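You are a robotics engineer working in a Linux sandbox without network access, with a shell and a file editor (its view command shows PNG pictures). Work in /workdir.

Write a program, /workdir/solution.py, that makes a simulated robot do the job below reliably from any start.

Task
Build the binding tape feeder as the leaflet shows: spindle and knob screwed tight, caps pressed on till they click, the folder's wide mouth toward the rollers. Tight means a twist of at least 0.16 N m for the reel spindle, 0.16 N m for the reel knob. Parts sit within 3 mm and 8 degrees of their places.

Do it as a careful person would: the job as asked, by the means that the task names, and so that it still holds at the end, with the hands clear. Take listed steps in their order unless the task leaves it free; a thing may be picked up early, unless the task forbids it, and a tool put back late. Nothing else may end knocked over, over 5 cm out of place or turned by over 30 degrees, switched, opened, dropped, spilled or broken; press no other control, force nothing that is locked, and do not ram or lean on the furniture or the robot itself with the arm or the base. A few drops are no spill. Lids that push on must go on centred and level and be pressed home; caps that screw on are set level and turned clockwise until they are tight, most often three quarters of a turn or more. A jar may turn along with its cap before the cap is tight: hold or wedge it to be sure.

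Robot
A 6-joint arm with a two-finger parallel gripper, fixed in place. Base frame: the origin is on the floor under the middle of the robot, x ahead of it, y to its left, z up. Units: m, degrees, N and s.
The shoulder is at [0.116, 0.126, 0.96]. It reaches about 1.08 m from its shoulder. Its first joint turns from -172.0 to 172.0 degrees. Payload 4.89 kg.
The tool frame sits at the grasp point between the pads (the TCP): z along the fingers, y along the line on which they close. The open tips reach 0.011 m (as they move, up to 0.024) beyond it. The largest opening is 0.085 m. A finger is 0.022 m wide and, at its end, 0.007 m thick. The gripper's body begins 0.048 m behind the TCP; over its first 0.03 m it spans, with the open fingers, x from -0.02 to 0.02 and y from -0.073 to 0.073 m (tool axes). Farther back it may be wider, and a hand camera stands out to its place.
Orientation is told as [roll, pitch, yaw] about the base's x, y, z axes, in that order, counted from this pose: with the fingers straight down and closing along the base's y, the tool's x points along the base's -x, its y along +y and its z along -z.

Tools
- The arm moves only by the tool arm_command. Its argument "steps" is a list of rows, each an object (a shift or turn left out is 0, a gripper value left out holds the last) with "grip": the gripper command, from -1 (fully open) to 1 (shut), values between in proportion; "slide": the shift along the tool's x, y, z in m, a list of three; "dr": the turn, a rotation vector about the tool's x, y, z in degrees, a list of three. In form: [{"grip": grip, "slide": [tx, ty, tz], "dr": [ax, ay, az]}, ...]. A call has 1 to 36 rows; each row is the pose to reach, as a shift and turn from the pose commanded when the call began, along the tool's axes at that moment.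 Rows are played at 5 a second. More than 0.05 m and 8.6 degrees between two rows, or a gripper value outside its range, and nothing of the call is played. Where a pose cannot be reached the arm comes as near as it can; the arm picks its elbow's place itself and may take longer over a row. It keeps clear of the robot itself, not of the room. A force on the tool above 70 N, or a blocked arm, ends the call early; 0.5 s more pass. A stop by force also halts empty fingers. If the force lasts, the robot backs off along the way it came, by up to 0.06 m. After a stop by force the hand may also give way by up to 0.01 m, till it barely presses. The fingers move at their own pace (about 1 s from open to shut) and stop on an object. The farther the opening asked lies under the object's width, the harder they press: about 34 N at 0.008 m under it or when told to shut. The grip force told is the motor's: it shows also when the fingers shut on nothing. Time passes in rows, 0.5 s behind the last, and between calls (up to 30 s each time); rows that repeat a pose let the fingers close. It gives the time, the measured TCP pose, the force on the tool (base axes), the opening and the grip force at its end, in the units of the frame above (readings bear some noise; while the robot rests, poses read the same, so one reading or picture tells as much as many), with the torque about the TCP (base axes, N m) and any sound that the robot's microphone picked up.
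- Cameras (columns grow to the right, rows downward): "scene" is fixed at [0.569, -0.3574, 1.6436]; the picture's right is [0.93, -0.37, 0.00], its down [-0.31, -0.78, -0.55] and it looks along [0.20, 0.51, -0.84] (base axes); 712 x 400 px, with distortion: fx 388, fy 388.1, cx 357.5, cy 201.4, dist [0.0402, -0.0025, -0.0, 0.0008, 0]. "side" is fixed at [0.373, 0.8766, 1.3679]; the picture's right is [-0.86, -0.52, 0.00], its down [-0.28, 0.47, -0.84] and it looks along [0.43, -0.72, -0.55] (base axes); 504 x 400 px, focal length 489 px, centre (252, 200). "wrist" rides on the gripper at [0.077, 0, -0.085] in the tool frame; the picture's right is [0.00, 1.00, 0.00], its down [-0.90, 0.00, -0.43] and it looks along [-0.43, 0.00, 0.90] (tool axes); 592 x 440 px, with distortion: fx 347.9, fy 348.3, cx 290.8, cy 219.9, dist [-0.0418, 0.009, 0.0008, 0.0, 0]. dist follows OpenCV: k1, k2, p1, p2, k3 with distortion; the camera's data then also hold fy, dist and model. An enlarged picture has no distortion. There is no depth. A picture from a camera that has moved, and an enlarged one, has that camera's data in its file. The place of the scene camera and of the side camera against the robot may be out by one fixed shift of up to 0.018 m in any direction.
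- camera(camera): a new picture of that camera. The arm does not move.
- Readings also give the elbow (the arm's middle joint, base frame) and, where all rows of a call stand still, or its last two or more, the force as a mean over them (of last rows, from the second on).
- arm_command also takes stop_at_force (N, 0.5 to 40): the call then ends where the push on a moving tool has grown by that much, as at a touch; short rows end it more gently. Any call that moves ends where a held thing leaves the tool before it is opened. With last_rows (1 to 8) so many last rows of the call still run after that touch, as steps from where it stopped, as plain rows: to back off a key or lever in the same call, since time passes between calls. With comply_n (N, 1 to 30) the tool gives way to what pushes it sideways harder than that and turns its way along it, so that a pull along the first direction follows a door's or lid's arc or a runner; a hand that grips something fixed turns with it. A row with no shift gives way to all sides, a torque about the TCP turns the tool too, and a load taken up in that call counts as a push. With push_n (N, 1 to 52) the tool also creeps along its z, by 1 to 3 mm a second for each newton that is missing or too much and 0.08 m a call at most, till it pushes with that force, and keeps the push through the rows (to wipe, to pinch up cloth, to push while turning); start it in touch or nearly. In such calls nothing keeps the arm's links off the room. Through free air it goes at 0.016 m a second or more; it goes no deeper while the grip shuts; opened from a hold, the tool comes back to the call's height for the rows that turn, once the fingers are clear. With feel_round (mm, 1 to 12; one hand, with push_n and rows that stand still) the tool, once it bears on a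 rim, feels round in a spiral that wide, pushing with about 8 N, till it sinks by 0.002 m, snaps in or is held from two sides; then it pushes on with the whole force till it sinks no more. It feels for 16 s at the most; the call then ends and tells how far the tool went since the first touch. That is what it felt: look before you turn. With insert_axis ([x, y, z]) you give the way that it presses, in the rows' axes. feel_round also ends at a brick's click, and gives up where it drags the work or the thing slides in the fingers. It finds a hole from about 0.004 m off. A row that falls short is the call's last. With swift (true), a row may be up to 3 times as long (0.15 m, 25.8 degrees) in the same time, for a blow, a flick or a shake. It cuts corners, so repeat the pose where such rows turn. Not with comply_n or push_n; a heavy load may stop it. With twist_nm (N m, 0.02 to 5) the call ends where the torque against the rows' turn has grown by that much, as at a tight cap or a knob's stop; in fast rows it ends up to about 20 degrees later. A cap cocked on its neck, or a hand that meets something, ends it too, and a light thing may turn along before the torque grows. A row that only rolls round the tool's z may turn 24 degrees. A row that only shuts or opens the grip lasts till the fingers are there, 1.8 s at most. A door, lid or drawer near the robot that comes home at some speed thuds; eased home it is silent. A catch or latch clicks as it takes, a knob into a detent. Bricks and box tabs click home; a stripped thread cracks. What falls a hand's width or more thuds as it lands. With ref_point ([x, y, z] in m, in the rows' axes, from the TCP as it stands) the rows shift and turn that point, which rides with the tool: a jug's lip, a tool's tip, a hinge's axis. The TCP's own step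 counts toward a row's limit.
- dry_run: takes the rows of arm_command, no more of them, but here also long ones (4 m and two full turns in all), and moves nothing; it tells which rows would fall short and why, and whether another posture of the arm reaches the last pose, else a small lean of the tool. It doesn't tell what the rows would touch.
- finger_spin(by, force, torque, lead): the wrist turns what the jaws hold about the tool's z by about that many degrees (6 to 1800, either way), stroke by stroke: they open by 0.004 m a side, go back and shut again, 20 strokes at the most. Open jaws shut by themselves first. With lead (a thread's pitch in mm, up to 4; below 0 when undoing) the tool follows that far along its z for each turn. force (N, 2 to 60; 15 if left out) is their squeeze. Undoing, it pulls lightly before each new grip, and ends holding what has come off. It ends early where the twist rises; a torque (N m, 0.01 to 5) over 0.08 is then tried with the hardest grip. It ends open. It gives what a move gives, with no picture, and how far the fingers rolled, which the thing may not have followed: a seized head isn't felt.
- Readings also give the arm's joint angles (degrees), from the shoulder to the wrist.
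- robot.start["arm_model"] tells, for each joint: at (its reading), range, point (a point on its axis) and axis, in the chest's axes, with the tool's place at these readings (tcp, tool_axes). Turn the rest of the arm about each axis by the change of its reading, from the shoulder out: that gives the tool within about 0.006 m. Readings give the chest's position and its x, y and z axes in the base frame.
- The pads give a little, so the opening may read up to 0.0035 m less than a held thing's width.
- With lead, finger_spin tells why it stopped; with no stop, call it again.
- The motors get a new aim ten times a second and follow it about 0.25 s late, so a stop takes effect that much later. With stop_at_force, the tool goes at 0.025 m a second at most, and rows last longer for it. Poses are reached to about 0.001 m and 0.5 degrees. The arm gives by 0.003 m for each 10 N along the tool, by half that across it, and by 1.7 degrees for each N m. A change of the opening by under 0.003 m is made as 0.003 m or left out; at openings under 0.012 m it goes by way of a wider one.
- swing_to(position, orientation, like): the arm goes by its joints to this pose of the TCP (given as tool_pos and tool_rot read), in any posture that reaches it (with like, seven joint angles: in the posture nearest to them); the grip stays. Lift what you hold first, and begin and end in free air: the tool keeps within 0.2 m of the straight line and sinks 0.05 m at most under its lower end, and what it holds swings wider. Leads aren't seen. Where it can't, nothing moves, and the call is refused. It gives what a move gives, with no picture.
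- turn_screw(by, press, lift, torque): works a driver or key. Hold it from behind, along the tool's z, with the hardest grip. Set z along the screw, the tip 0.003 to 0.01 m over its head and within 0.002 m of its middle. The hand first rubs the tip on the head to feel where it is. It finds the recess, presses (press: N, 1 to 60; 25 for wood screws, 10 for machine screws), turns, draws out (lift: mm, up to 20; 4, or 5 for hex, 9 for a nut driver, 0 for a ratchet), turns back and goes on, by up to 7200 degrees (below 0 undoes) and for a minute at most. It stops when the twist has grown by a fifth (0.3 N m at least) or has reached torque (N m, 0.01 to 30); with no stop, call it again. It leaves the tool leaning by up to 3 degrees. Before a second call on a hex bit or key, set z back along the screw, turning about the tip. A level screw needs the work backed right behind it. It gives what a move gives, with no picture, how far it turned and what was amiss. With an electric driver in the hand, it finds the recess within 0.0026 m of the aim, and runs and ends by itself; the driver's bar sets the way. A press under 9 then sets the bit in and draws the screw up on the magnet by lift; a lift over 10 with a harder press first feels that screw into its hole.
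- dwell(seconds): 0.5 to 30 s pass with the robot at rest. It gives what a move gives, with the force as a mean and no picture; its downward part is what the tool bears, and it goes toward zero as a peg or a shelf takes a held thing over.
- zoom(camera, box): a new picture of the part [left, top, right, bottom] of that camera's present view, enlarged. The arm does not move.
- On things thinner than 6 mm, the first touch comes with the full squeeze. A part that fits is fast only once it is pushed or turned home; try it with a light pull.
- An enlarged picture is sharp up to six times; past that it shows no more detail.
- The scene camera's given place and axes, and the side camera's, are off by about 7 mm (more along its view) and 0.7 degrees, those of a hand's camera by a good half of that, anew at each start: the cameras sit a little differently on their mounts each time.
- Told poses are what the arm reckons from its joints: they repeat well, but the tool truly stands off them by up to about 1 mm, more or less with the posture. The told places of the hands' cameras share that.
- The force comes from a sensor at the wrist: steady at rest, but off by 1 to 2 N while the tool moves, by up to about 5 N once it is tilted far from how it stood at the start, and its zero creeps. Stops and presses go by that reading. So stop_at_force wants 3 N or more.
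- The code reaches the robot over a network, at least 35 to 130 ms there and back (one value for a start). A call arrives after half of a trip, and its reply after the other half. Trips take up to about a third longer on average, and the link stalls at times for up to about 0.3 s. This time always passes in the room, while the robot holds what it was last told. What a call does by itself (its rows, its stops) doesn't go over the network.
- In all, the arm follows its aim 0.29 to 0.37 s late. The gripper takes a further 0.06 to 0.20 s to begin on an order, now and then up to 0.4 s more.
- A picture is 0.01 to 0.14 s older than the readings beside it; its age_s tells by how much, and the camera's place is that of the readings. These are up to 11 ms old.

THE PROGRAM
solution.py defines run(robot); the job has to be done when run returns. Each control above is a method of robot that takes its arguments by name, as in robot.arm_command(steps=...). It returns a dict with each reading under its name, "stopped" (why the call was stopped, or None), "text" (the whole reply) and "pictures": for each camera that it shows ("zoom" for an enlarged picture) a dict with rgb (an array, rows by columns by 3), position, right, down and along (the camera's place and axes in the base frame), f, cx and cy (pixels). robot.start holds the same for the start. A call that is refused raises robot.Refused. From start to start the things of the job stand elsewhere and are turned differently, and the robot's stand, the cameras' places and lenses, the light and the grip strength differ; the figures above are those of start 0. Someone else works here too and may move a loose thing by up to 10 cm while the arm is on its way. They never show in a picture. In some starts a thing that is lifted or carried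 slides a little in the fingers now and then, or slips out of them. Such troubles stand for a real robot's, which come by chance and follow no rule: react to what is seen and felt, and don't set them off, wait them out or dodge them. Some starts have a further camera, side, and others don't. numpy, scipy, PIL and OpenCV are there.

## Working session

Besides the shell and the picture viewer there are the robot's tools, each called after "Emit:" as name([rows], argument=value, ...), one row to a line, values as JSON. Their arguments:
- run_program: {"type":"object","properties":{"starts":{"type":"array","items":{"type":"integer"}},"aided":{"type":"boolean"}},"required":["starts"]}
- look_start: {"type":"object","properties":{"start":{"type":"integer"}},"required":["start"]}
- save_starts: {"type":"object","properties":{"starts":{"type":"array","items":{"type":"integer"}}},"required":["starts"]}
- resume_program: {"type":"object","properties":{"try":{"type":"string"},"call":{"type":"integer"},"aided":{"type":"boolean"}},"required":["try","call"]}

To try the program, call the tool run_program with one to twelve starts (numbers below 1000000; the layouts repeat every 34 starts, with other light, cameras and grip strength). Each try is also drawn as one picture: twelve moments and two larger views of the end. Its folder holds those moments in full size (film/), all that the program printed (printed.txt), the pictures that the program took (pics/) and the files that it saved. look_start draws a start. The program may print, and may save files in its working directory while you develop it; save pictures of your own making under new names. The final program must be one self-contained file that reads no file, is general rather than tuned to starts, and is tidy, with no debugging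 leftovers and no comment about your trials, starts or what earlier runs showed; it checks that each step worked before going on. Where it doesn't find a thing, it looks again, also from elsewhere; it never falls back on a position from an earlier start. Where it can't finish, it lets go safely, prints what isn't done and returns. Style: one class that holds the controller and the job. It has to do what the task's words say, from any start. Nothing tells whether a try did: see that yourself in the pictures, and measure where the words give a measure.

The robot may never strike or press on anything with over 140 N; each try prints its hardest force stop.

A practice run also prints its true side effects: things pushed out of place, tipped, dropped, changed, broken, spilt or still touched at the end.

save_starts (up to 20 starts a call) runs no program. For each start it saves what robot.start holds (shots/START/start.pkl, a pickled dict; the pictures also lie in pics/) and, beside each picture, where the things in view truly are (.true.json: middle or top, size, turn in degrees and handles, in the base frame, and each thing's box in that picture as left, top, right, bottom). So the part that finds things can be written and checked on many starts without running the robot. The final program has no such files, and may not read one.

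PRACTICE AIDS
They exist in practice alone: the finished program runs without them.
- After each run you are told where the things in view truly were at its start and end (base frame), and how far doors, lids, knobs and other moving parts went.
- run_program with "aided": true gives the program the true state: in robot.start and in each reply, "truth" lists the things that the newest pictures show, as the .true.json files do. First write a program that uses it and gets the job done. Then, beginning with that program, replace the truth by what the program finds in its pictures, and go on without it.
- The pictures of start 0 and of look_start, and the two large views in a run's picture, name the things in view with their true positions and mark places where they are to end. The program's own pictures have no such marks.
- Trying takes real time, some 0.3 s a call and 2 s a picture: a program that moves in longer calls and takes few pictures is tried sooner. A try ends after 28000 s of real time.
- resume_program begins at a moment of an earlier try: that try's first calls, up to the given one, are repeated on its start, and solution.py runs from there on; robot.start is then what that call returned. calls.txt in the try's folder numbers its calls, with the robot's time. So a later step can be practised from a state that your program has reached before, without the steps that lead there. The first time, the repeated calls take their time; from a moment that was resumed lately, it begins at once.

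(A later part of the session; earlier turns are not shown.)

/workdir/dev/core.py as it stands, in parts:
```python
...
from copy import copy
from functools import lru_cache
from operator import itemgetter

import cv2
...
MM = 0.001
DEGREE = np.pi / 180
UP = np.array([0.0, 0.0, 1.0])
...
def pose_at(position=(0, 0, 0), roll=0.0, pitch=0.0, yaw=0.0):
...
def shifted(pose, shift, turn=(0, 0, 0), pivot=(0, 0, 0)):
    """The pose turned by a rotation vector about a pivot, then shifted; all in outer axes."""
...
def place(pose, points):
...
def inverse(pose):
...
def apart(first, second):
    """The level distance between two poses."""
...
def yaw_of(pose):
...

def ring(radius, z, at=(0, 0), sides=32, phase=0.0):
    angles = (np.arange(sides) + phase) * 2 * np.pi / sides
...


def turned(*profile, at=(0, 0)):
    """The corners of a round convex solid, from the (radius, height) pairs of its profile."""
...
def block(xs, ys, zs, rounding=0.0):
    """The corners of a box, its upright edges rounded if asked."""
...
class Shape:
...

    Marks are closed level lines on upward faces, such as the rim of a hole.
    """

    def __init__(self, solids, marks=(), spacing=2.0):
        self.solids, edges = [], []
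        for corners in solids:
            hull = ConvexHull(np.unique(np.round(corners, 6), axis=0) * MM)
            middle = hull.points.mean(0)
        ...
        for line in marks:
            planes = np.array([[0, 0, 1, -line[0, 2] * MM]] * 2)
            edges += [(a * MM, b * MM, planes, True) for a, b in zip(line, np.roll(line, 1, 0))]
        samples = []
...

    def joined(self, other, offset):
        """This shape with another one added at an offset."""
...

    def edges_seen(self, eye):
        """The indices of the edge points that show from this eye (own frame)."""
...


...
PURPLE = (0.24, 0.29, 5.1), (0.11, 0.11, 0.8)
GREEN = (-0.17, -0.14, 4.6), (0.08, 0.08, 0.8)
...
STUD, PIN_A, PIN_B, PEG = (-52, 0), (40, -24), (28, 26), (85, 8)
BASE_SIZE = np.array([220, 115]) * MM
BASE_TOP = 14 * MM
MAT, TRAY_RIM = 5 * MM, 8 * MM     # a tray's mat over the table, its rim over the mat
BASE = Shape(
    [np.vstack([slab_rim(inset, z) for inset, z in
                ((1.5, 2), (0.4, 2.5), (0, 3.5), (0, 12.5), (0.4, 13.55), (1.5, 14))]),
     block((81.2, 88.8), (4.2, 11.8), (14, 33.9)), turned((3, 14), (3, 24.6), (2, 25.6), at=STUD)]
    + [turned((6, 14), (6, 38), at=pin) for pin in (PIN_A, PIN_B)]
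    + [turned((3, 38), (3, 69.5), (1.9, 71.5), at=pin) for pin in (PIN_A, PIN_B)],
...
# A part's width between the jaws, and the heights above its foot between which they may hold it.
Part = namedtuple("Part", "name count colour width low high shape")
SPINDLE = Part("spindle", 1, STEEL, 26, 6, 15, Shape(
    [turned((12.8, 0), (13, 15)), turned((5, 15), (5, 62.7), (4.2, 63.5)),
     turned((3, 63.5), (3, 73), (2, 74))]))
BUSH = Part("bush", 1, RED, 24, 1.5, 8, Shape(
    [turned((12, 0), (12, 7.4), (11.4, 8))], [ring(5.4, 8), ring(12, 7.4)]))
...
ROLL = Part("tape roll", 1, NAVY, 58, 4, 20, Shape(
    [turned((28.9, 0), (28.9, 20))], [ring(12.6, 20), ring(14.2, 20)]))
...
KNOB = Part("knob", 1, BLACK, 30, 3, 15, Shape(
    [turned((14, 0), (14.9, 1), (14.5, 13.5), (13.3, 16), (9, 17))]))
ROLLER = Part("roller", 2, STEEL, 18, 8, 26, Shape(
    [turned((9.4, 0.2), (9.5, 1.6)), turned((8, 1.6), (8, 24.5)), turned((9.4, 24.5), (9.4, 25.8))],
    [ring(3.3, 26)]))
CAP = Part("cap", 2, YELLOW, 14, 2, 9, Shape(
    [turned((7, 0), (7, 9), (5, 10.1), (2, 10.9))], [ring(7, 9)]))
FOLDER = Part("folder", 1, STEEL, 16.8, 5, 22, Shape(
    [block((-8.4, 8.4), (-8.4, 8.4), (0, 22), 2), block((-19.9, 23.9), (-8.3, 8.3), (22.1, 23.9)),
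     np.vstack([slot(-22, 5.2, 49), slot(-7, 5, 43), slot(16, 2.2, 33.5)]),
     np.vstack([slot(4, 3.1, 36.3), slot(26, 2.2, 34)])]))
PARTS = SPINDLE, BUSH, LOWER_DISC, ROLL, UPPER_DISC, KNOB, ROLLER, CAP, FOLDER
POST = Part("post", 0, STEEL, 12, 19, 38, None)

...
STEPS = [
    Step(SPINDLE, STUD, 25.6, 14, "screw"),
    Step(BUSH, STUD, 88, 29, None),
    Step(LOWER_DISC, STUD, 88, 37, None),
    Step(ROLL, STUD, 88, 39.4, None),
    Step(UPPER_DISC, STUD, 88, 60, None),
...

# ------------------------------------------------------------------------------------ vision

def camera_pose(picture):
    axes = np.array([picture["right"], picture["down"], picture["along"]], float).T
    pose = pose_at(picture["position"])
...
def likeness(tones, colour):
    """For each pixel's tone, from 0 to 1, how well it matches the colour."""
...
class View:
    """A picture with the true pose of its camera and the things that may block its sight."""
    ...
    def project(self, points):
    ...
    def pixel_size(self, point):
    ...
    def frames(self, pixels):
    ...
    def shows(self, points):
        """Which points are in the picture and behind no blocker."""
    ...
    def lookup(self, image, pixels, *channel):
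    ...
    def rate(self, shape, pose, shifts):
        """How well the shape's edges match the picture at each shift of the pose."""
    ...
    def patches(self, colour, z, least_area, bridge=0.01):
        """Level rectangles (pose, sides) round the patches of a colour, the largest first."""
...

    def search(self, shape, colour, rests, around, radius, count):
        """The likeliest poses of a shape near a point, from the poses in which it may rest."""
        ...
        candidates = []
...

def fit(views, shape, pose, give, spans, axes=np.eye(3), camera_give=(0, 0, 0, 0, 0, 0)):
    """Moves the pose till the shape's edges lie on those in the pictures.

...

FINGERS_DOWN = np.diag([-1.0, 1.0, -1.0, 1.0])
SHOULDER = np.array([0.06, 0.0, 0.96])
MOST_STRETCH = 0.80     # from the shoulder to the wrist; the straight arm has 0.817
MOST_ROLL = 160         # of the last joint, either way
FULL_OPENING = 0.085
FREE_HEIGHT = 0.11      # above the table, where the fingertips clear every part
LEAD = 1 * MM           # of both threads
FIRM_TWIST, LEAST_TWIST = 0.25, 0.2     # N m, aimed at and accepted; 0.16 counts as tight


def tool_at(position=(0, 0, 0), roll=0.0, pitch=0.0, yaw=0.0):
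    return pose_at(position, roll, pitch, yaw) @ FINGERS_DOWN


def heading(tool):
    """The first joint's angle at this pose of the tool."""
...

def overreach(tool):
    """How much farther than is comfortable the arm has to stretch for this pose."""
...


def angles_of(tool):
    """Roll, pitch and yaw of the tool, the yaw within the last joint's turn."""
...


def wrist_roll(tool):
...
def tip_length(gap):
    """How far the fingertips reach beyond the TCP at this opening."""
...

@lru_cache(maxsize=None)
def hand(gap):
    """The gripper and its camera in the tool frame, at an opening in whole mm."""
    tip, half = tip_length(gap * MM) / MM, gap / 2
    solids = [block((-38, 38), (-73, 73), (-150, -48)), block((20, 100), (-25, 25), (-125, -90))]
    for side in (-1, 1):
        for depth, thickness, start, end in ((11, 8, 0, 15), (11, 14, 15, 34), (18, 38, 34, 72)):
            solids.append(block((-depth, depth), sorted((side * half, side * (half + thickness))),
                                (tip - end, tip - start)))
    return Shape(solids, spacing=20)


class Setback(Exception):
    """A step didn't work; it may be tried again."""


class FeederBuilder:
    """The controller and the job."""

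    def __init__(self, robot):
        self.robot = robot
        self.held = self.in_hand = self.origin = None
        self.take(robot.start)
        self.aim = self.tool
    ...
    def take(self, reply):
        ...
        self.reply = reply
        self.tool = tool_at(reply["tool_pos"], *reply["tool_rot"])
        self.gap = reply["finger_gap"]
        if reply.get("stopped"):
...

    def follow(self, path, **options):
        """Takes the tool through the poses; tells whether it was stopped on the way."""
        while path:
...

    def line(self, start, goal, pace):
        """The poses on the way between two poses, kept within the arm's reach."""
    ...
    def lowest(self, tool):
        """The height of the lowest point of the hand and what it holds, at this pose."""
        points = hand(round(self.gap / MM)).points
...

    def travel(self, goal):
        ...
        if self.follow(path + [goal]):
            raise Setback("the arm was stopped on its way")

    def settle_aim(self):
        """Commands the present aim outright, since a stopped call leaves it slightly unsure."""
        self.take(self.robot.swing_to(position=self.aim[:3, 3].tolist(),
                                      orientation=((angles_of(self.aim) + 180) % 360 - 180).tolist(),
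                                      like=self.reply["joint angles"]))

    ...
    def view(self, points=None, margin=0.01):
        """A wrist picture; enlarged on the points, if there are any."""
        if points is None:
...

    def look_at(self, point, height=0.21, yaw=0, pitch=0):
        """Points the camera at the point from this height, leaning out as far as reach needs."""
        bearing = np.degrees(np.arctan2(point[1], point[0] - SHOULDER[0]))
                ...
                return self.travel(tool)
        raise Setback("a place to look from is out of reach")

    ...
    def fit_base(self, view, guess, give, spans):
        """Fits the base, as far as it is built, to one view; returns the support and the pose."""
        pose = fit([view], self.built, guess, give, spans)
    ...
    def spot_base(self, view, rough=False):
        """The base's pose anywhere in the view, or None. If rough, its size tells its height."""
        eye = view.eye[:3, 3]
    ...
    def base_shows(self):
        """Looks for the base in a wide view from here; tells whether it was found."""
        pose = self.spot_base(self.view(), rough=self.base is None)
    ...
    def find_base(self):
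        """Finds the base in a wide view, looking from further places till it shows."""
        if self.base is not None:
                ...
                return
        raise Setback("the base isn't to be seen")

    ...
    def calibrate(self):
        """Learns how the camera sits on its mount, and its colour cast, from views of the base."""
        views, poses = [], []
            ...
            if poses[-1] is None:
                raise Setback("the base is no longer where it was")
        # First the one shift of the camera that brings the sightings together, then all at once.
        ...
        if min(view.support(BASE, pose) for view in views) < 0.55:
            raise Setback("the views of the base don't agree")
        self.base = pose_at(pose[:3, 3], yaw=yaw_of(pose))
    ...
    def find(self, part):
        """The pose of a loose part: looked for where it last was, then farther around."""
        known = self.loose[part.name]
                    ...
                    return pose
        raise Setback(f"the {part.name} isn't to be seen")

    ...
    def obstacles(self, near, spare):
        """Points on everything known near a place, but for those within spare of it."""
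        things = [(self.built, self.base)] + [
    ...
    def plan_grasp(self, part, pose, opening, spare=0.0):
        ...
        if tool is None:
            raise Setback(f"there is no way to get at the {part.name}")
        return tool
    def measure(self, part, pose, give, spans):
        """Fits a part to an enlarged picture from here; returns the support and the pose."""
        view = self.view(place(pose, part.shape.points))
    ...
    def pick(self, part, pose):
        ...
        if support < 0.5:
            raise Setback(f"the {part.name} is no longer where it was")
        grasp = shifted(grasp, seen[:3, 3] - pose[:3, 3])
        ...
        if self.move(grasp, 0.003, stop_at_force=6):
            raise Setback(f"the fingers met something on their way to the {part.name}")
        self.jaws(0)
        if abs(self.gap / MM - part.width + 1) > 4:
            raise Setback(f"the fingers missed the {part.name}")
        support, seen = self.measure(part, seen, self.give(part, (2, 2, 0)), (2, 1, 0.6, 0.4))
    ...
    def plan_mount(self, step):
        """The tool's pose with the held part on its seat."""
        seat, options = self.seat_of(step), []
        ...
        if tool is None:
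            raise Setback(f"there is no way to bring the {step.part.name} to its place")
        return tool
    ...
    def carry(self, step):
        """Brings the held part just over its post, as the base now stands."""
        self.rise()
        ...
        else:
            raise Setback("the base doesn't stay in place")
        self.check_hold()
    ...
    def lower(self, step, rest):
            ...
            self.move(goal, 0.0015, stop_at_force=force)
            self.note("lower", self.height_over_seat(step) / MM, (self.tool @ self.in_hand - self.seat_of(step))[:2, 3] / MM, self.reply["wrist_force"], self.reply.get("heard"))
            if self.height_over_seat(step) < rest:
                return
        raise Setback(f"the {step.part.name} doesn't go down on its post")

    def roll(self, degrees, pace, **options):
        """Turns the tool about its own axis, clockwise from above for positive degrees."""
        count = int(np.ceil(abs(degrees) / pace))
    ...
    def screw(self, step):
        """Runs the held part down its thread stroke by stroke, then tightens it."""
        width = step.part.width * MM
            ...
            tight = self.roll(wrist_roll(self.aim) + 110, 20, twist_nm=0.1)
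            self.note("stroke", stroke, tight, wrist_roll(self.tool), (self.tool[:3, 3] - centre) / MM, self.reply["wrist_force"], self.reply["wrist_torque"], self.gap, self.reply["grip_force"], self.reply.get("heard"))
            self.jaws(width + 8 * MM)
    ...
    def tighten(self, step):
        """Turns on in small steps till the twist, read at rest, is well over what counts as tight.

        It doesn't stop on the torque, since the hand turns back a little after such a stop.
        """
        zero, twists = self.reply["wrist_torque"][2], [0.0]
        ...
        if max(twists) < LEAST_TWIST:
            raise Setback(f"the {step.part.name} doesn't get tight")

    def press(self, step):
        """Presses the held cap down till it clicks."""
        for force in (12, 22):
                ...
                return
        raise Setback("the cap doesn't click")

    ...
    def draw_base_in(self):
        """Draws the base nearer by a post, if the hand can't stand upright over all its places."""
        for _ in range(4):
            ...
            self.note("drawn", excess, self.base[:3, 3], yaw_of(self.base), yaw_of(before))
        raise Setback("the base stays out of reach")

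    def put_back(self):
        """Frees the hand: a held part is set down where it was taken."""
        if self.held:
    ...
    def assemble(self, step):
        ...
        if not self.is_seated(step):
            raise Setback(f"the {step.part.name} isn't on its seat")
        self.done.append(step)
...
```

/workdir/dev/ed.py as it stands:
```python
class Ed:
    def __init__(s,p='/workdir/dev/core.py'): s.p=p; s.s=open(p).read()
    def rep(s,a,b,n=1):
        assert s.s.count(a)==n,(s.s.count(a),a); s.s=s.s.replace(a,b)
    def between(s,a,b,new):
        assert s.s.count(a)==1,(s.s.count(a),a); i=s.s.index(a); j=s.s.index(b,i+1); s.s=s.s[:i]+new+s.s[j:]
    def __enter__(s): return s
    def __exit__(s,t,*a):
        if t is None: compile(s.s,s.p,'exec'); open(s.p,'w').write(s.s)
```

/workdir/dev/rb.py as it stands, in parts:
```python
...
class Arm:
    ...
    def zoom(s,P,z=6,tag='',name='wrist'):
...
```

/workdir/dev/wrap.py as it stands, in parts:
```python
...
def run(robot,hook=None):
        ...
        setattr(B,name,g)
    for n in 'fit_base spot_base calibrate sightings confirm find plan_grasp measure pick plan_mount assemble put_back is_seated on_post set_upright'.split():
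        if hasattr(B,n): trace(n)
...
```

```bash
cd /workdir/dev; cp core.py core_018.py; cat > /tmp/e1.py <<'E'
from ed import Ed
with Ed() as e:
    e.rep("from functools import lru_cache\n", "from functools import lru_cache\nfrom itertools import product\n")
    e.rep('''def ring(radius''', '''def tilt_of(pose):
    return np.degrees(np.arccos(np.clip(pose[2, 2], -1, 1)))


def ring(radius''')
    e.rep('''    Marks are closed level lines on upward faces, such as the rim of a hole.
''', '''    Marks are closed level lines on the foot or on an upward face, such as the rim of a hole.
''')
    e.rep('''        self.solids, edges = [], []
        for corners in solids:
''', '''        self.corners = np.unique(np.vstack(solids).round(6), axis=0) * MM
        self.solids, edges = [], []
        for corners in solids:
''')
    e.rep('''            planes = np.array([[0, 0, 1, -line[0, 2] * MM]] * 2)
''', '''            planes = np.array([[0, 0, 1 if line[0, 2] else -1, -line[0, 2] * MM]] * 2)
''')
    e.rep('''    def edges_seen(self, eye):''', '''    def tops(self, points):
        """How high the solids stand at each point of the ground plan (own frame)."""
        heights = np.zeros(len(points))
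        for planes, middle, size in self.solids:
            near = np.linalg.norm((points - middle)[:, :2], axis=1) < size
            roofs = planes[planes[:, 2] > -0.01]
            limits = -(points[near, :2] @ roofs[:, :2].T + roofs[:, 3]) / roofs[:, 2].clip(1e-6)
            heights[near] = np.maximum(heights[near], limits.min(1))
        return heights

    def edges_seen(self, eye):''')
    e.rep('''     turned((3, 63.5), (3, 73), (2, 74))]))''', '''     turned((3, 63.5), (3, 73), (2, 74))], [ring(3.3, 0)]))''')
    e.rep('''(13.3, 16), (9, 17))]))''', '''(13.3, 16), (9, 17))], [ring(3.3, 0)]))''')
    e.rep('''    [ring(3.3, 26)]))''', '''    [ring(3.3, 26), ring(3.3, 0)]))''')
    e.rep('''[ring(7, 9)]))''', '''[ring(7, 9), ring(3.2, 0)]))''')
    e.rep('''POST = Part(''', '''REVERSIBLE = BUSH, ROLL, ROLLER
FOLDER_BY_ITS_ENDS = FOLDER._replace(width=48, low=24, high=34)
POST = Part(''')
    e.rep('''

# ------------------------------------------------------------------------------------ vision
''', '''

@lru_cache(maxsize=None)
def resting_poses(part, fallen):
    """The poses in which a part may stand, or lie if it has fallen, over the origin."""
    tilts = [(0, 0)]
    if fallen and part is FOLDER:
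        tilts = [(roll, 0) for roll in (-90, -25, 25, 90)]
        tilts += [(0, pitch) for pitch in (-90, -60, -25, 25, 60, 90)]
    elif fallen:
        tilts = [(0, pitch) for pitch in (15, 30, 50, 70, 90, 100, 115, 180)
                 if pitch <= 90 or part not in REVERSIBLE]
    poses = []
    for roll, pitch in tilts:
        for yaw in range(0, 360, 12) if pitch % 180 or part is FOLDER else [0]:
            pose = pose_at(roll=roll, pitch=pitch, yaw=yaw)
            x, y, _ = place(pose, part.shape.middle)
            poses.append(shifted(pose, (-x, -y, -place(pose, part.shape.corners)[:, 2].min())))
    return poses


# ------------------------------------------------------------------------------------ vision
''')
    e.between('''    def search(self, shape''', '''def fit(views''', '''    def search(self, part, rests, grid, count):
        """The likeliest poses of a part, from the poses in which it may rest and the grid's spots."""
        shape = part.shape
        width = int(1.5 * shape.radius / self.pixel_size(grid.mean(0))) | 1
        share = cv2.blur(likeness(self.tone, part.colour), (width, width))
        tiles = np.floor(grid / (0.1, 0.1, 0.02)) @ [1, 100, 10000]
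        candidates = []
        for rest in rests:
            pixels = self.project(grid + place(rest, shape.middle))
            tint = np.minimum(self.lookup(share, pixels) * self.frames(pixels) / 0.25, 1)
            for tile in np.unique(tiles[tint > 0.2]):
                chosen = (tiles == tile) & (tint > 0.2)
                spots = grid[chosen]
                rates = self.rate(shape, shifted(rest, spots.mean(0)), spots - spots.mean(0))
                rates *= 0.5 + 0.5 * tint[chosen]
                candidates += [(rates[k], rest, spots[k]) for k in np.argsort(-rates)[:12]]
        best = []
        for _, rest, spot in sorted(candidates, key=score, reverse=True):
            pose = shifted(rest, spot)
            if all(apart(pose, other) > 0.5 * shape.radius
                   or abs(pose[:3, :3] - other[:3, :3]).max() > 0.7 for other in best):
                best.append(pose)
                if len(best) == count:
                    break
        return best


''')
    e.between('''FINGERS_DOWN = np.diag''', '''def tool_at(''', '''FINGERS_DOWN = np.diag([-1.0, 1.0, -1.0, 1.0])
SHOULDER = np.array([0.06, 0.0, 0.96])
MOST_STRETCH = 0.80     # from the shoulder to the wrist; the straight arm has 0.817
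MOST_ROLL = 160         # of the last joint, either way
PITCHES = -35, 55       # how far the hand may lean with its camera below, and with it on top
FULL_OPENING = 0.085
JAW_ROOM = 18           # mm that the jaws open wider than a part to take it
FREE_HEIGHT = 0.11      # above the table, where the fingertips clear every part
FIRM_TWIST, LEAST_TWIST = 0.25, 0.18    # N m, aimed at and accepted; 0.16 counts as tight
MOST_TRIES = 8


''')
    e.between('''def overreach(tool):''', '''def angles_of''', '''def wrist_at(tool):
    """Where the forearm ends at this pose of the tool."""
    side = pose_at(yaw=heading(tool))[:3, 1]
    link = np.cross(tool[:3, 2], side)
    return tool[:3, 3] - 0.242 * tool[:3, 2] - 0.1 * link / np.linalg.norm(link) - 0.134 * side


def overreach(tool):
    """How much farther than is comfortable the arm has to stretch for this pose."""
    return np.linalg.norm(wrist_at(tool) - SHOULDER) - MOST_STRETCH


def leans_too_far(tool):
    below, on_top = np.radians(np.add(PITCHES, (-1, 1)))
    return tool[2, 0] < np.sin(below) or -tool[2, 2] < np.cos(on_top)


''')
    e.rep("block((-38, 38), (-73, 73), (-150, -48))", "block((-38, 38), (-73, 73), (-240, -48))")
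    i = e.s.index("class FeederBuilder:")
    e.s = e.s[:i] + open('/tmp/cls.py').read()
E
cat > /tmp/cls.py <<'E'
class FeederBuilder:
    """The controller and the job."""

    def __init__(self, robot):
        self.robot = robot
        self.held = None            # the part in the hand,
        self.in_hand = None         # its pose in the tool frame,
        self.grasp = None           # the tool's pose when it was taken
        self.first_support = 0.0    # and how well the picture then bore it out
        self.last_seen = None       # where the part in work was last seen or let go
        self.heard = ""
        self.take(robot.start)
        self.aim = self.tool
        self.lens = robot.camera(camera="wrist")["pictures"]["wrist"]
        self.mount = inverse(self.tool) @ camera_pose(self.lens)
        self.cast = np.zeros(3)
        self.base, self.built = None, BASE
        self.trays, self.loose, self.done = [], [], []
        self.tries = 0

    # ---- moving

    def take(self, reply):
        """Notes a reply's readings and tells whether the call was stopped."""
        self.reply = reply
        self.tool = tool_at(reply["tool_pos"], *reply["tool_rot"])
        self.gap = reply["finger_gap"]
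        self.heard += str(reply.get("heard") or "")
        if reply.get("stopped"):
            self.aim = self.tool
        if self.held and self.gap < (self.held.width - 5) * MM:
            name, self.held, self.last_seen = self.held.name, None, self.tool
            raise Setback(f"the {name} slipped out of the fingers")
        return bool(reply.get("stopped"))

    def follow(self, path, **options):
        """Takes the tool through the poses; tells whether it was stopped on the way."""
        while path:
            steps = [inverse(self.aim) @ pose for pose in path[:36]]
            turns = Rotation.from_matrix([step[:3, :3] for step in steps])
            count = max(1, np.count_nonzero(np.cumsum(turns.magnitude() > 125 * DEGREE) == 0))
            rows = [{"slide": step[:3, 3].tolist(), "dr": turn.tolist()}
                    for step, turn in zip(steps[:count], turns.as_rotvec(degrees=True))]
            reply = self.robot.arm_command(steps=rows, **options)
            self.aim, path = path[count - 1], path[count:]
            if self.take(reply):
                return True
        return False

    def way_to(self, goal, pace):
        """The poses on the way to the goal, kept within the arm's reach."""
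        first, last = (np.r_[pose[:3, 3], angles_of(pose)] for pose in (self.aim, goal))
        count = np.ceil(max(np.linalg.norm((last - first)[:3]) / pace,
                            np.linalg.norm((last - first)[3:]) / 7, 1e-6))
        path = [tool_at(row[:3], *row[3:]) for row in np.linspace(first, last, int(count) + 1)[1:]]
        return [shifted(pose, -max(0, overreach(pose) - 0.008) * pose_at(yaw=heading(pose))[:3, 0])
                for pose in path]

    def move(self, goal, pace=0.04):
        return self.follow(self.way_to(goal, pace))

    def feel_to(self, goal, force, pace=0.005):
        """Moves slowly to the goal, in one call; tells whether it met this force on the way."""
        pace = max(pace, np.linalg.norm((goal - self.aim)[:3, 3]) / 35)
        return self.follow(self.way_to(goal, pace), stop_at_force=force)

    def lowest(self, tool):
        """The height of the lowest point of the hand and what it holds, at this pose."""
        points = hand(round(self.gap / MM)).corners
        if self.held:
            points = np.vstack([points, place(self.in_hand, self.held.shape.corners)])
        return place(tool, points)[:, 2].min()

    def lifted(self, tool):
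        """The pose, raised as far as it takes to clear everything on the table."""
        if self.base is None:
            return tool
        return shifted(tool, max(0, self.table + FREE_HEIGHT - self.lowest(tool)) * UP)

    def rise(self):
        """Goes straight up into free air; a held part that is stuck is let go."""
        goal = self.lifted(self.aim)
        if (goal - self.aim)[2, 3] < 2 * MM:
            return
        if not self.held:
            self.move(goal, 0.02)
        elif self.feel_to(goal, 6) and self.feel_to(goal, 6):
            name = self.held.name
            self.let_go()
            raise Setback(f"the {name} doesn't lift")

    def travel(self, goal):
        """Goes up, over whatever stands on the way, and feels its way down to the goal."""
        self.rise()
        path = [self.lifted(pose) for pose in self.way_to(goal, 0.025 if self.held else 0.04)]
        over = self.lifted(goal)
        if self.follow(path + [over]) or ((over - goal)[2, 3] > 0 and self.feel_to(goal, 6)):
            raise Setback("the arm was stopped on its way")

    def settle_aim(self):
        """Commands the present aim outright, since a stopped call leaves it slightly unsure."""
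        angles = (angles_of(self.aim) + 180) % 360 - 180
        self.take(self.robot.swing_to(position=self.aim[:3, 3].tolist(),
                                      orientation=angles.tolist(), like=self.reply["joint angles"]))

    def roll(self, degrees, **options):
        """Turns the tool about its own axis, clockwise from above for positive degrees."""
        turns = np.linspace(0, degrees, int(abs(degrees) / 20) + 2)[1:].tolist()
        reply = self.robot.arm_command(steps=[{"dr": [0, 0, turn]} for turn in turns], **options)
        self.aim = self.aim @ pose_at(yaw=degrees)
        return self.take(reply)

    def jaws(self, opening):
        grip = float(np.clip(1 - 2 * opening / FULL_OPENING, -1, 1))
        self.take(self.robot.arm_command(steps=[{"grip": grip}, {"grip": grip}]))

    def let_go(self):
        """Opens the jaws a little, rises, and opens them fully."""
        self.held = None
        self.jaws(self.gap + 11 * MM)
        self.rise()
        self.jaws(FULL_OPENING)

    # ---- looking

    @property
    def table(self):
        return self.base[2, 3]

    def ground(self, points):
        """The height of the table, a tray or the feeder at each point of the ground plan."""
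        heights = self.table + self.built.tops(place(inverse(self.base), points))
        for tray, sides in self.trays:
            inside = (abs(place(inverse(tray), points)[:, :2]) < sides / 2).all(1)
            heights[inside] = heights[inside].clip(tray[2, 3])
        return heights

    def seat_of(self, step, height=None):
        """The pose of a step's part on its seat, or at another height (mm) on its post."""
        return self.base @ pose_at(np.r_[step.site, step.seat if height is None else height] * MM)

    def view(self, points=None, margin=0.01):
        """A wrist picture; enlarged on the points, if there are any."""
        if points is None:
            picture = self.robot.camera(camera="wrist")["pictures"]["wrist"]
        else:
            local = place(inverse(self.tool @ self.mount), points)
            depth = np.maximum(local[:, 2:], 0.02)
            size = np.array(self.lens["rgb"].shape[1::-1])
            low, high = (np.clip(pick((local[:, :2] + pad) / depth, axis=0) * self.lens["f"]
                                 + (self.lens["cx"], self.lens["cy"]), 0, size)
                         for pick, pad in ((np.min, -margin), (np.max, margin)))
            half = size / 2 * np.clip(((high - low) / size).max(), 0.2, 0.9)
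            middle = np.clip((low + high) / 2, half, size - half)
            box = np.r_[middle - half, middle + half].tolist()
            picture = self.robot.zoom(camera="wrist", box=box)["pictures"]["zoom"]
        blockers = [(hand(round(self.gap / MM)), self.tool)]
        if self.held:
            blockers.append((self.held.shape, self.tool @ self.in_hand))
        return View(picture, self.tool @ self.mount, self.cast, blockers)

    def view_of_parts(self, points=None, margin=0.01):
        """A view in which the feeder, as far as it is built, only blocks the sight."""
        view = self.view(points, margin)
        view.blockers.append((self.built, self.base))
        return view

    def look_at(self, point, height=0.21, yaw=0, pitch=0):
        """Points the camera at the point from this height, leaning out as far as reach needs."""
        bearing = np.degrees(np.arctan2(point[1], point[0] - SHOULDER[0]))
        for lean in range(pitch, -50, -5):
            tool = pose_at(pitch=lean, yaw=bearing) @ tool_at(yaw=yaw)
            eye = tool @ self.mount
            tool[:3, 3] = point + eye[:3, 2] * height / eye[2, 2] - eye[:3, 3]
            if overreach(tool) < 0:
                return self.travel(tool)
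        raise Setback("a place to look from is out of reach")

    # ---- the base

    def fit_base(self, view, guess, give, spans):
        """Fits the base, as far as it is built, to one view; returns the support and the pose."""
        pose = fit([view], self.built, guess, give, spans)
        return view.support(self.built, pose), pose

    def spot_base(self, view, rough=False):
        """The base's pose anywhere in the view, or None. If rough, its size tells its height."""
        eye = view.eye[:3, 3]
        level = eye[2] - 0.5 if self.base is None else self.table + BASE_TOP
        fits = [(0.0, None)]
        for rectangle, sides in view.patches(PURPLE, level, 0.002, 0.03)[:3]:
            if self.base is None:
                rectangle[:3, 3] = eye + (rectangle[:3, 3] - eye) * BASE_LENGTH / sides[0]
            for turn in (0, 180):
                guess = rectangle @ pose_at(-BASE_TOP * UP, yaw=turn)
                fits += [self.fit_base(view, guess, (10, 10, 10 * rough, 0, 0, 5), spans)
                         for spans in ((12, 8, 5, 3, 2, 1), (5, 4, 3, 2, 1.5, 1))]
        support, pose = max(fits, key=score)
        return pose if support > 0.5 else None

    def base_shows(self):
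        """Looks for the base in a wide view from here; tells whether it was found."""
        pose = self.spot_base(self.view(), rough=self.base is None)
        if pose is not None:
            self.base = pose
        return pose is not None

    def find_base(self):
        """Finds the base in a wide view, looking from further places till it shows."""
        if self.base is not None:
            for yaw, height in ((0, 0.3), (-60, 0.3), (60, 0.4)):
                self.look_at(self.base[:3, 3], height, yaw)
                if self.base_shows():
                    return
        for bearing in (10, -25, 45, -60, 80):
            self.travel(pose_at(SHOULDER, yaw=bearing + 4 * self.tries)
                        @ tool_at((0.57, 0, 0.24), pitch=-8))
            if self.base_shows():
                return
        raise Setback("the base isn't to be seen")

    def track_base(self):
        """Measures the base anew from here; tells whether it still stands as it did."""
        before = self.base
        view = self.view(place(before, BASE.corners))
        support, pose = max((self.fit_base(view, before, (3, 3, 0, 0, 0, 2), spans)
                             for spans in ((1, 0.6, 0.5), (6, 4, 2, 1, 0.6, 0.5))), key=score)
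        if support > 0.5:
            self.base = pose
        elif not self.base_shows():
            self.find_base()
        return support > 0.5 and abs(place(pose, BASE.corners)
                                     - place(before, BASE.corners)).max() < 4 * MM

    def calibrate(self):
        """Learns how the camera sits on its mount, and its colour cast, from views of the base."""
        views, poses = [], []
        for height, yaw, pitch in ((0.33, 0, 0), (0.21, -135, 0), (0.21, -45, 0), (0.21, 45, 0),
                                   (0.21, 135, 0), (0.17, 0, -30)):
            self.look_at(self.base[:3, 3] + BASE_TOP * UP, height + 0.005 * self.tries, yaw, pitch)
            views.append(self.view(place(self.base, BASE.corners), 0.015))
            poses.append(self.spot_base(views[-1], rough=True))
            if poses[-1] is None:
                raise Setback("the base is no longer where it was")
        # First the one shift of the camera that brings the sightings together, then all at once.
        terms = np.vstack([np.c_[-view.eye[:3, :3], np.eye(3)] for view in views])
        shift, position = np.split(np.linalg.lstsq(
            terms, np.concatenate([pose[:3, 3] for pose in poses]), rcond=None)[0], 2)
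        told = views[0].eye
        for view in views:
            view.eye = view.eye @ pose_at(shift)
        pose = fit(views, BASE, pose_at(position, yaw=yaw_of(poses[0])), (3, 3, 3, 0.2, 0.2, 1),
                   (3, 2, 1.5, 1, 1, 0.7, 0.7, 0.5, 0.5), camera_give=(4, 4, 4, 0.6, 0.6, 0.6))
        self.note("calib", np.array([view.support(BASE, pose) for view in views]), pose, pose[:2, 2] / DEGREE, shift / MM, (inverse(told) @ views[0].eye)[:3, 3] / MM, Rotation.from_matrix((inverse(told) @ views[0].eye)[:3, :3]).as_rotvec(degrees=True))
        if min(view.support(BASE, pose) for view in views) < 0.55:
            raise Setback("the views of the base don't agree")
        self.base = pose_at(pose[:3, 3], yaw=yaw_of(pose))
        self.mount = self.mount @ inverse(told) @ views[0].eye
        tones = views[0].lookup(views[0].tone, views[0].project(place(pose, ring(40, 14) * MM)))
        self.cast = self.cast + (np.median(tones, 0) - PURPLE[0]) * [1, 1, 0]

    def draw_base_in(self):
        """Draws the base nearer by a post, if the hand can't stand upright over all its places."""
        for _ in range(5):
            excess = max(overreach(tool_at(self.seat_of(step, step.top + 45)[:3, 3]))
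                         for step in STEPS[len(self.done):])
            if excess < 0.003:
                return
            grasp = self.plan_grasp(POST, self.base @ pose_at(np.r_[PIN_B, 0] * MM), 45, 0.01)
            if grasp is None:
                break
            self.travel(self.lifted(grasp))
            if not self.track_base():
                continue
            self.jaws((POST.width + JAW_ROOM) * MM)
            if not self.feel_to(grasp, 6):
                self.jaws(0)
                inward = -self.base[:3, 1] * np.sign(self.base[:3, 1] @ self.base[:3, 3])
                self.feel_to(shifted(grasp, (1.3 * excess + 0.012) * inward), 25)
                self.base = shifted(self.base, (self.tool - grasp)[:3, 3] * [1, 1, 0])
                self.jaws((POST.width + JAW_ROOM) * MM)
            self.let_go()
            self.find_base()
            self.note("drawn", excess, self.base[:3, 3] / MM, yaw_of(self.base))
        raise Setback("the base stays out of reach")

    # ---- the loose parts

    def sightings(self, view, part, around, radius, fallen=False):
        """Where the view shows this part loose near a point, as (belief, pose) pairs."""
        steps = np.arange(-radius, radius, 2.5 * view.pixel_size(around))
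        grid = np.dstack(np.meshgrid(steps, steps, [0.0])).reshape(-1, 3)
        grid = grid[np.linalg.norm(grid, axis=1) < radius] + around
        grid[:, 2] = self.ground(grid)
        found = []
        for pose in view.search(part, resting_poses(part, fallen), grid, 20 if fallen else 6):
            pose = fit([view], part.shape, pose, (3, 3, 2, 8 * fallen, 8 * fallen, 8), (3, 2, 1))
            found.append((view.belief(part, pose), pose))
        return [(belief, pose) for belief, pose in found if belief > 0.45]

    def survey(self):
        """Finds the trays, and the parts that stand on them."""
        self.look_at(self.base[:3, 3], 0.55)
        trays, views = [], []
        for tray, _ in self.view().patches(GREEN, self.table + MAT, 0.01)[:2]:
            self.look_at(tray[:3, 3], 0.32)
            views.append((self.view_of_parts(), tray[:3, 3]))
            trays += views[-1][0].patches(GREEN, self.table + MAT, 0.03)[:1]
        self.trays, self.loose = trays or self.trays, []
        for part in PARTS:
            wanted, poses = [step.part for step in STEPS[len(self.done):]].count(part), []
            found = [sighting for view, middle in views if wanted
                     for sighting in self.sightings(view, part, middle, 0.18)]
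            for _, pose in sorted(found, key=score, reverse=True):
                if len(poses) < wanted and all(apart(pose, other) > 0.012 for other in poses):
                    poses.append(pose)
            self.loose += [(part, pose) for pose in poses]

    def confirm(self, part, first, guesses, yaw):
        """Checks sightings from a second side, which also tells their height and tilt."""
        self.look_at(place(guesses[0], part.shape.middle), yaw=yaw)
        views = [first, self.view_of_parts(place(guesses[0], part.shape.corners), 0.02)]
        best = 0.0, None
        for rise in np.array([0, -7, 9, 20, 35, 50]) * MM:
            for guess, tilt in product(guesses, (0, 8)):
                ray = place(guess, part.shape.middle) - first.eye[:3, 3]
                pose = fit(views, part.shape, shifted(guess, ray * rise / ray[2]),
                           (3, 3, 3, tilt, tilt, 8), (3, 2, 1, 0.6))
                belief = np.mean([view.belief(part, pose) for view in views])
                self.note("  guess", rise / MM, tilt, belief, pose)
                # A tilt is believed only if the pictures speak clearly for it.
                best = max(best, (belief - 0.08 * (tilt_of(pose) % 180 > 0.1), pose), key=score)
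            if best[0] > 0.7:
                break
        self.note("confirmed", best[0])
        return best[1] if best[0] > 0.52 else None

    def find(self, part):
        """The pose of a loose part: looked for where it last was, then farther around."""
        known = [pose for other, pose in self.loose if other is part]
        if self.last_seen is not None:
            known.insert(0, self.last_seen)
        wider = known[:1] + [self.base] + [tray for tray, _ in self.trays]
        places = [(pose, 0.21, 0.13) for pose in known] + [(pose, 0.33, 0.25) for pose in wider]
        first_side, second_side = ((-40, 40), (40, -40), (-100, -20), (100, 20))[self.tries % 4]
        for near, height, radius in places:
            point = np.r_[near[:2, 3], self.table + MAT]
            self.look_at(point, height, first_side)
            view = self.view_of_parts()
            found = self.sightings(view, part, point, radius)
            if self.tries or not found:
                found += self.sightings(view, part, point, radius, fallen=True)
            guesses = [pose for _, pose in sorted(found, key=score, reverse=True)]
            while guesses:
                middles = np.array([place(guess, part.shape.middle) for guess in guesses])
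                same = np.linalg.norm(middles - middles[0], axis=1) < 0.02
                pose = self.confirm(part, view, list(compress(guesses, same))[:5], second_side)
                if pose is not None:
                    self.last_seen = pose
                    self.loose = [item for item in self.loose if apart(item[1], pose) > 0.012]
                    return pose
                guesses = list(compress(guesses, ~same))
        raise Setback(f"the {part.name} isn't to be seen")

    # ---- planning the hand's poses

    def obstacles(self, near, spare=0.0):
        """Points on everything known near a place, but for those within spare of it."""
        clouds = [place(self.base, self.built.points[::2])]
        clouds += [place(pose, part.shape.points[::2]) for part, pose in self.loose]
        for tray, sides in self.trays:
            corners = (sides / 2 + 0.003) * [(-1, -1), (1, -1), (1, 1), (-1, 1), (-1, -1)]
            edge = np.linspace(corners[:-1], corners[1:], 60).reshape(-1, 2)
            clouds.append(place(tray, np.c_[edge, [TRAY_RIM] * len(edge)]))
        points = np.vstack(clouds)
        distance = np.linalg.norm(points[:, :2] - near[:2, 3], axis=1)
        return points[(distance < 0.25) & (distance > spare)]

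    def easiest(self, options, width, opening, points, lift=FREE_HEIGHT):
        """Of the (cost, tool pose) options, the best that is in reach and clear of things, or None.

        The jaws go between the width and the opening (mm) there, and the tool rises by lift.
        """
        shut, wide, best = hand(round(width)), hand(round(opening)), (np.inf, None)
        for cost, tool in sorted(options, key=score):
            if cost >= best[0]:
                break
            if (leans_too_far(tool) or abs(wrist_roll(tool)) > MOST_ROLL or overreach(tool) > 0
                    or overreach(shifted(tool, lift * UP)) > 0.008
                    or wrist_at(tool)[2] < self.table + 0.095):
                continue
            corners = place(tool, np.vstack([shut.corners, wide.corners]))
            below = (corners[:, 2] - self.ground(corners)).min() / MM
            beside = wide.distance(place(inverse(tool), points)) / MM
            if below > -1 and beside > -2:
                cost += 100 * max(0, 1.5 - below) + 30 * max(0, 6 - beside)
                cost += 0.3 * abs(wrist_roll(tool))
                best = min(best, (cost, tool), key=score)
        return best[1]

    def plan_grasp(self, part, pose, most_lean, spare=0.0):
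        """The tool's pose for holding an upright part, as straight down as may be, or None."""
        yaws = yaw_of(pose) + np.array([0, 180]) if part is FOLDER else range(0, 360, 10)
        options = []
        for lean in range(0, most_lean + 1, 5):
            tips = part.low + 11 * np.sin(lean * DEGREE)
            crossing = (tips + part.high) / 2
            depth = (crossing - tips) * MM / np.cos(lean * DEGREE) - tip_length(part.width * MM)
            for yaw, pitch in product(yaws, {-lean, lean}) if tips < part.high - 2 else ():
                tool = tool_at(pose[:3, 3] + crossing * MM * UP, pitch=pitch, yaw=yaw)
                options.append((10 * lean, tool @ pose_at(depth * UP)))
        return self.easiest(options, part.width, part.width + JAW_ROOM, self.obstacles(pose, spare))

    def plan_rescue(self, part, pose):
        """The tool's pose for holding a part however it lies, so as to stand it up, or None."""
        if part in (FOLDER, FOLDER_BY_ITS_ENDS):
            spins = (0, 180) if part is FOLDER else (90, 270)
        else:
            spins = range(0, 360, 30)
            toward = np.degrees(np.arctan2(pose[1, 2], pose[0, 2]))
            pose = pose_at(pose[:3, 3], pitch=tilt_of(pose), yaw=toward)
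        options = []
        for spin, pitch in product(spins, range(-170, 171, 5)):
            grip = pose @ tool_at((part.low + part.high) / 2 * MM * UP, pitch=pitch, yaw=spin)
            if leans_too_far(grip):
                continue
            if part in REVERSIBLE:
                pitch = (pitch + 90) % 180 - 90
            cost = 10 * abs(pitch - np.clip(pitch, *PITCHES)) + 180 - tilt_of(grip) + abs(pitch)
            for across, depth in product((-6, -3, 0, 3, 6), (3.5, 6, 9)):
                offset = across * MM, 0, depth * MM - tip_length(part.width * MM)
                options.append((cost + 5 * abs(across) - 15 * depth, grip @ pose_at(offset)))
        points = np.vstack([self.obstacles(pose), place(pose, part.shape.points)])
        return self.easiest(options, part.width, part.width + JAW_ROOM, points)

    def free_spot(self, radius):
        """The place on a tray that has the most room for a part, in easy reach if there is one."""
        best = (False, False, -np.inf), None
        for tray, sides in self.trays:
            for local in product(*(np.arange(-half, half, 0.01) for half in sides / 2)):
                spot = tray @ pose_at((*local, 0))
                room = min(*(sides / 2 - np.abs(local)), *(
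                    apart(spot, pose) - part.shape.radius for part, pose in self.loose)) - radius
                if room > 0:
                    near = overreach(tool_at(spot[:3, 3] + 0.03 * UP)) < -0.01
                    best = max(best, ((room > 0.005, near, room), spot), key=score)
        return best[1]

    def plan_set_down(self):
        """The tool's pose with the held part on a tray, as upright as may be, or None.

        A part that can't be stood up at once is laid with its top toward the robot.
        """
        part, spot = self.held, self.free_spot(self.held.shape.radius)
        if spot is None:
            return None
        options = []
        for pitch, yaw in product(range(PITCHES[0], PITCHES[1] + 1, 5), range(0, 360, 15)):
            tool = tool_at(pitch=pitch, yaw=yaw)
            pose = tool @ self.in_hand
            tilt = min(tilt_of(pose), 180 - tilt_of(pose)) if part in REVERSIBLE else tilt_of(pose)
            tool[:3, 3] = spot[:3, 3] - (*place(pose, part.shape.middle)[:2], self.lowest(tool))
            options.append((20 * tilt + 100 * pose[0, 2], tool))
        return self.easiest(options, part.width, part.width + 10, self.obstacles(spot))

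    def plan_mount(self, step):
        """The tool's pose with the held part on its seat."""
        seat, options = self.seat_of(step), []
        for yaw in [0] if step.part is FOLDER else range(0, 360, 10):
            tool = seat @ pose_at(yaw=yaw) @ inverse(self.in_hand)
            options.append((0.6 * abs(wrist_roll(tool) - 110) * (step.fixing == "screw"), tool))
        points = self.obstacles(seat, 6.5 * MM)
        points = points[points[:, 2] > seat[2, 3] + 0.5 * MM]
        tool = self.easiest(options, step.part.width, step.part.width + 8, points,
                            (step.top - step.seat + 10) * MM)
        if tool is None:
            raise Setback(f"there is no way to bring the {step.part.name} to its place")
        return tool

    # ---- taking and carrying

    def measure(self, part, pose, spans):
        """Fits a part to an enlarged picture from here; returns the support and the pose."""
        view = self.view(place(pose, part.shape.corners))
        tilt = 4 * (tilt_of(pose) > 0.1)
        pose = fit([view], part.shape, pose, (2, 2, 0, tilt, tilt, 8), spans)
        return view.support(part.shape, pose), pose

    def pick(self, part, pose, grasp):
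        """Grips the part with the tool at that pose, and measures how it sits in the hand."""
        if grasp is None:
            raise Setback(f"there is no way to get at the {part.name}")
        self.jaws((part.width + JAW_ROOM) * MM)
        above = (place(pose, part.shape.corners)[:, 2].max() + 0.012 - self.lowest(grasp)) * UP
        self.travel(shifted(grasp, above))
        self.settle_aim()
        support, seen = self.measure(part, pose, (3, 1.5, 0.8, 0.5))
        if support < 0.45:
            raise Setback(f"the {part.name} is no longer where it was")
        grasp = shifted(grasp, place(seen, part.shape.middle) - place(pose, part.shape.middle))
        self.move(shifted(grasp, above))
        if self.feel_to(grasp, 6, 0.003):
            raise Setback(f"the fingers met something on their way to the {part.name}")
        self.jaws(0)
        if abs(self.gap / MM - part.width + 1) > 4:
            raise Setback(f"the fingers missed the {part.name}")
        self.first_support, seen = self.measure(part, seen, (2, 1, 0.6, 0.4))
        self.held, self.in_hand, self.grasp = part, inverse(self.tool) @ seen, grasp
        self.note("in hand", self.in_hand[:3, 3] / MM, self.first_support)

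    def put_back(self):
        """Sets the held part down on a tray, or else where it was taken."""
        goal = self.plan_set_down()
        goal = self.grasp if goal is None else goal
        self.note("set down", goal, tilt_of(goal @ self.in_hand))
        self.travel(self.lifted(goal))
        self.feel_to(shifted(goal, 0.015 * UP), 5) or self.feel_to(shifted(goal, -0.003 * UP), 5, 0.002)
        self.last_seen = self.tool @ self.in_hand
        self.let_go()

    def fetch(self, step):
        """Takes the step's part; one that can't be held as it has to be is first set on a tray."""
        for _ in range(4):
            part, pose = step.part, self.find(step.part)
            if tilt_of(pose) < 0.1:
                grasp = self.plan_grasp(part, pose, 0 if step.fixing == "screw" else 45)
                if grasp is not None:
                    return self.pick(part, pose, grasp)
            if part is FOLDER and abs(pose[2, 1]) > 0.5:
                part = FOLDER_BY_ITS_ENDS
            self.pick(part, pose, self.plan_rescue(part, pose))
            self.put_back()
        raise Setback(f"the {step.part.name} doesn't stand up")

    def check_hold(self):
        """Makes sure from a picture that the part sits in the fingers as when it was taken."""
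        shape, pose = self.held.shape, self.tool @ self.in_hand
        view = self.view(place(pose, shape.corners))
        del view.blockers[1:]
        close, far = (fit([view], shape, pose, (1, 3, 0, 0, 0, 0), spans, view.eye[:3, :3])
                      for spans in ((1, 0.6, 0.4, 0.4), (4, 3, 2, 1, 0.6, 0.4, 0.4)))
        support, seen = max((view.support(shape, close), close),
                            (view.support(shape, far) - 0.1, far), key=score)
        self.note("hold", self.first_support, support, (seen - pose)[:3, 3] @ view.eye[:3, :3] / MM)
        if np.linalg.norm((seen - pose)[:3, 3]) > 0.6 * MM or support < 0.65 * self.first_support:
            raise Setback(f"the {self.held.name} has slid in the fingers")

    def carry(self, step):
        """Brings the held part just over its post, as the base now stands."""
        for _ in range(4):
            self.travel(self.lifted(self.plan_mount(step)))
            if self.track_base():
                break
        else:
            raise Setback("the base doesn't stay in place")
        self.check_hold()
        goal = self.plan_mount(step)
        self.move(self.lifted(goal))
        if self.feel_to(shifted(goal, (step.top - step.seat + 4) * MM * UP), 6):
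            raise Setback(f"the {step.part.name} met something over its post")

    # ---- fitting

    def height_over_seat(self, step):
        return (self.tool @ self.in_hand - self.seat_of(step))[2, 3]

    def push_down(self, step, beyond, force, pace):
        """Pushes the held part down its post, at most so far beyond its seat, with this force."""
        goal = shifted(self.aim, -(self.height_over_seat(step) + beyond) * UP)
        met = self.feel_to(goal, force, pace)
        self.note("lower", met, self.height_over_seat(step) / MM, (self.tool @ self.in_hand - self.seat_of(step))[:2, 3] / MM, self.reply["wrist_force"], self.reply.get("heard"))
        return met

    def lower(self, step):
        """Lowers the held part along its post till it bears on its seat, its thread or its catch."""
        rest = {"screw": 8.5, "press": 3.5, None: 2.5}[step.fixing] * MM
        for force in (5, 7, 10, 12):
            if not self.push_down(step, 5 * MM, force, 0.0015):
                raise Setback(f"the {step.part.name} has missed its post")
            if self.height_over_seat(step) < rest:
                return
        raise Setback(f"the {step.part.name} doesn't go down on its post")

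    def screw(self, step):
        """Runs the held part down its thread stroke by stroke, then tightens it."""
        width = step.part.width * MM
        lowest = self.tool[2, 3] - self.height_over_seat(step)
        self.held = None
        for _ in range(15):
            self.jaws(width - 3 * MM)
            self.move(shifted(self.aim, -np.clip(self.aim[2, 3] - lowest, 0, 0.7 * MM) * UP))
            home = self.roll(wrist_roll(self.aim) + 110, twist_nm=0.1)
            self.note("stroke", home, wrist_roll(self.tool), self.reply["wrist_force"], self.reply["wrist_torque"], self.gap, self.reply["grip_force"], self.reply.get("heard"))
            self.jaws(width + 8 * MM)
            self.roll(wrist_roll(self.aim) - (30 if home else 110))
            if home:
                break
        self.tighten(step)

    def tighten(self, step):
        """Turns on in small steps till the twist, read at rest, is well over what counts as tight.

        It doesn't stop on the torque, since the hand turns back a little after such a stop.
        """
        zero, twists = self.reply["wrist_torque"][2], [0.0, 0.0]
        self.jaws(0)
        while min(twists[-2:]) < FIRM_TWIST and len(twists) < 50:
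            self.follow([self.aim @ pose_at(yaw=2)] * 2)
            twists.append(self.reply["wrist_torque"][2] - zero)
        self.note("tight", zero, np.array(twists))
        if np.mean(sorted(twists)[-2:]) < LEAST_TWIST:
            raise Setback(f"the {step.part.name} doesn't get tight")

    def press(self, step):
        """Presses the held cap down till it clicks."""
        for force in (12, 22, 30):
            if not self.has_clicked():
                self.push_down(step, force * 0.6 * MM, force, 0.001)
        if not self.has_clicked():
            raise Setback("the cap doesn't click")

    def has_clicked(self):
        return "snap" in self.heard or "click" in self.heard

    def on_post(self, step):
        """Where the step's part is on its post, seated or not, as seen from here; else None."""
        self.track_base()
        shape = step.part.shape
        guesses = [self.seat_of(step, height) for height in np.arange(step.seat, step.top + 1, 4)]
        view = self.view_of_parts(np.vstack([place(guess, shape.corners) for guess in guesses]))
        poses = [fit([view], shape, guess, (0.2, 0.2, 3, 0, 0, 4), (2, 1, 0.6)) for guess in guesses]
        belief, pose = max(((view.belief(step.part, pose), pose) for pose in poses), key=score)
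        self.note("on post", belief, (pose - guesses[0])[:3, 3] / MM, yaw_of(pose) - yaw_of(guesses[0]))
        return pose if belief > 0.5 else None

    def is_seated(self, step, pose):
        return pose is not None and abs(pose - self.seat_of(step))[2, 3] < 2 * MM

    # ---- the job

    def note(self, *what):
        pass

    def get_bearings(self):
        self.base = None
        self.find_base()
        self.calibrate()
        self.survey()

    def free_hand(self):
        if self.held:
            self.put_back()
        else:
            self.let_go()

    def take_stock(self, step):
        """Looks everything over after a setback; returns the part's pose if it is on its post."""
        self.free_hand()
        self.find_base()
        self.survey()
        self.look_at(self.seat_of(step, step.top)[:3, 3], 0.15, 30 * (-1) ** self.tries)
        return self.on_post(step)

    def assemble(self, step):
        """Does one step of the leaflet, or what is left of it, and checks it."""
        pose = self.take_stock(step) if self.tries else None
        if step.fixing or not self.is_seated(step, pose):
            if pose is None:
                self.draw_base_in()
                self.heard = ""
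                self.fetch(step)
                self.carry(step)
            else:
                self.pick(step.part, pose, self.plan_grasp(step.part, pose, 0, 6.5 * MM))
            self.lower(step)
            if step.fixing == "screw":
                self.screw(step)
            elif step.fixing == "press":
                self.press(step)
            self.let_go()
            if not self.is_seated(step, self.on_post(step)):
                raise Setback(f"the {step.part.name} isn't on its seat")
        self.done.append(step)
        self.built = self.built.joined(step.part.shape, np.r_[step.site, step.seat] * MM)
        self.last_seen = None

    def attempt(self, action, *arguments):
        """Tries an action till it works; tells whether it did."""
        for self.tries in range(MOST_TRIES):
            try:
                action(*arguments)
                return True
            except (Setback, self.robot.Refused) as setback:
                print(f"Setback: {setback}.")
        return False

    def withdraw(self):
        """Leaves the hand empty and clear of the feeder."""
        self.free_hand()
        self.move(shifted(self.aim, (-0.1, 0, 0.1)))

    def build(self):
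        if self.attempt(self.get_bearings):
            for step in STEPS:
                if not self.attempt(self.assemble, step):
                    break
        self.attempt(self.withdraw)
        left = [step.part.name for step in STEPS[len(self.done):]]
        print("Not fitted: " + ", ".join(left) + "." if left else "The feeder is built.")


def run(robot):
    FeederBuilder(robot).build()
E
python3 - <<'E'
import sys; sys.path.insert(0,'/workdir/dev')
exec(open('/tmp/e1.py').read())
with Ed() as e:
    e.rep("from itertools import product","from itertools import compress, product")
    e.rep("BASE_SIZE = np.array([220, 115]) * MM\nBASE_TOP = 14 * MM","BASE_LENGTH, BASE_TOP = 220 * MM, 14 * MM")
    e.rep('Part = namedtuple("Part", "name count colour width low high shape")','Part = namedtuple("Part", "name colour width low high shape")')
    import re
    e.s=re.sub(r'Part\(("[a-z ]+"), \d, ',r'Part(\1, ',e.s)
E
python3 -c "import core; print(core.SPINDLE[:5], len(core.resting_poses(core.SPINDLE,True)))"; sed -i "s/'fit_base spot_base calibrate sightings confirm find plan_grasp measure pick plan_mount assemble put_back is_seated on_post set_upright'/'fit_base spot_base calibrate sightings confirm find plan_grasp plan_rescue plan_set_down measure pick plan_mount assemble put_back survey'/" wrap.py
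```

```text
('spindle', ((0.02, -0.04, 4.9), (0.07, 0.08, 0.7)), 26, 6, 15) 211
```

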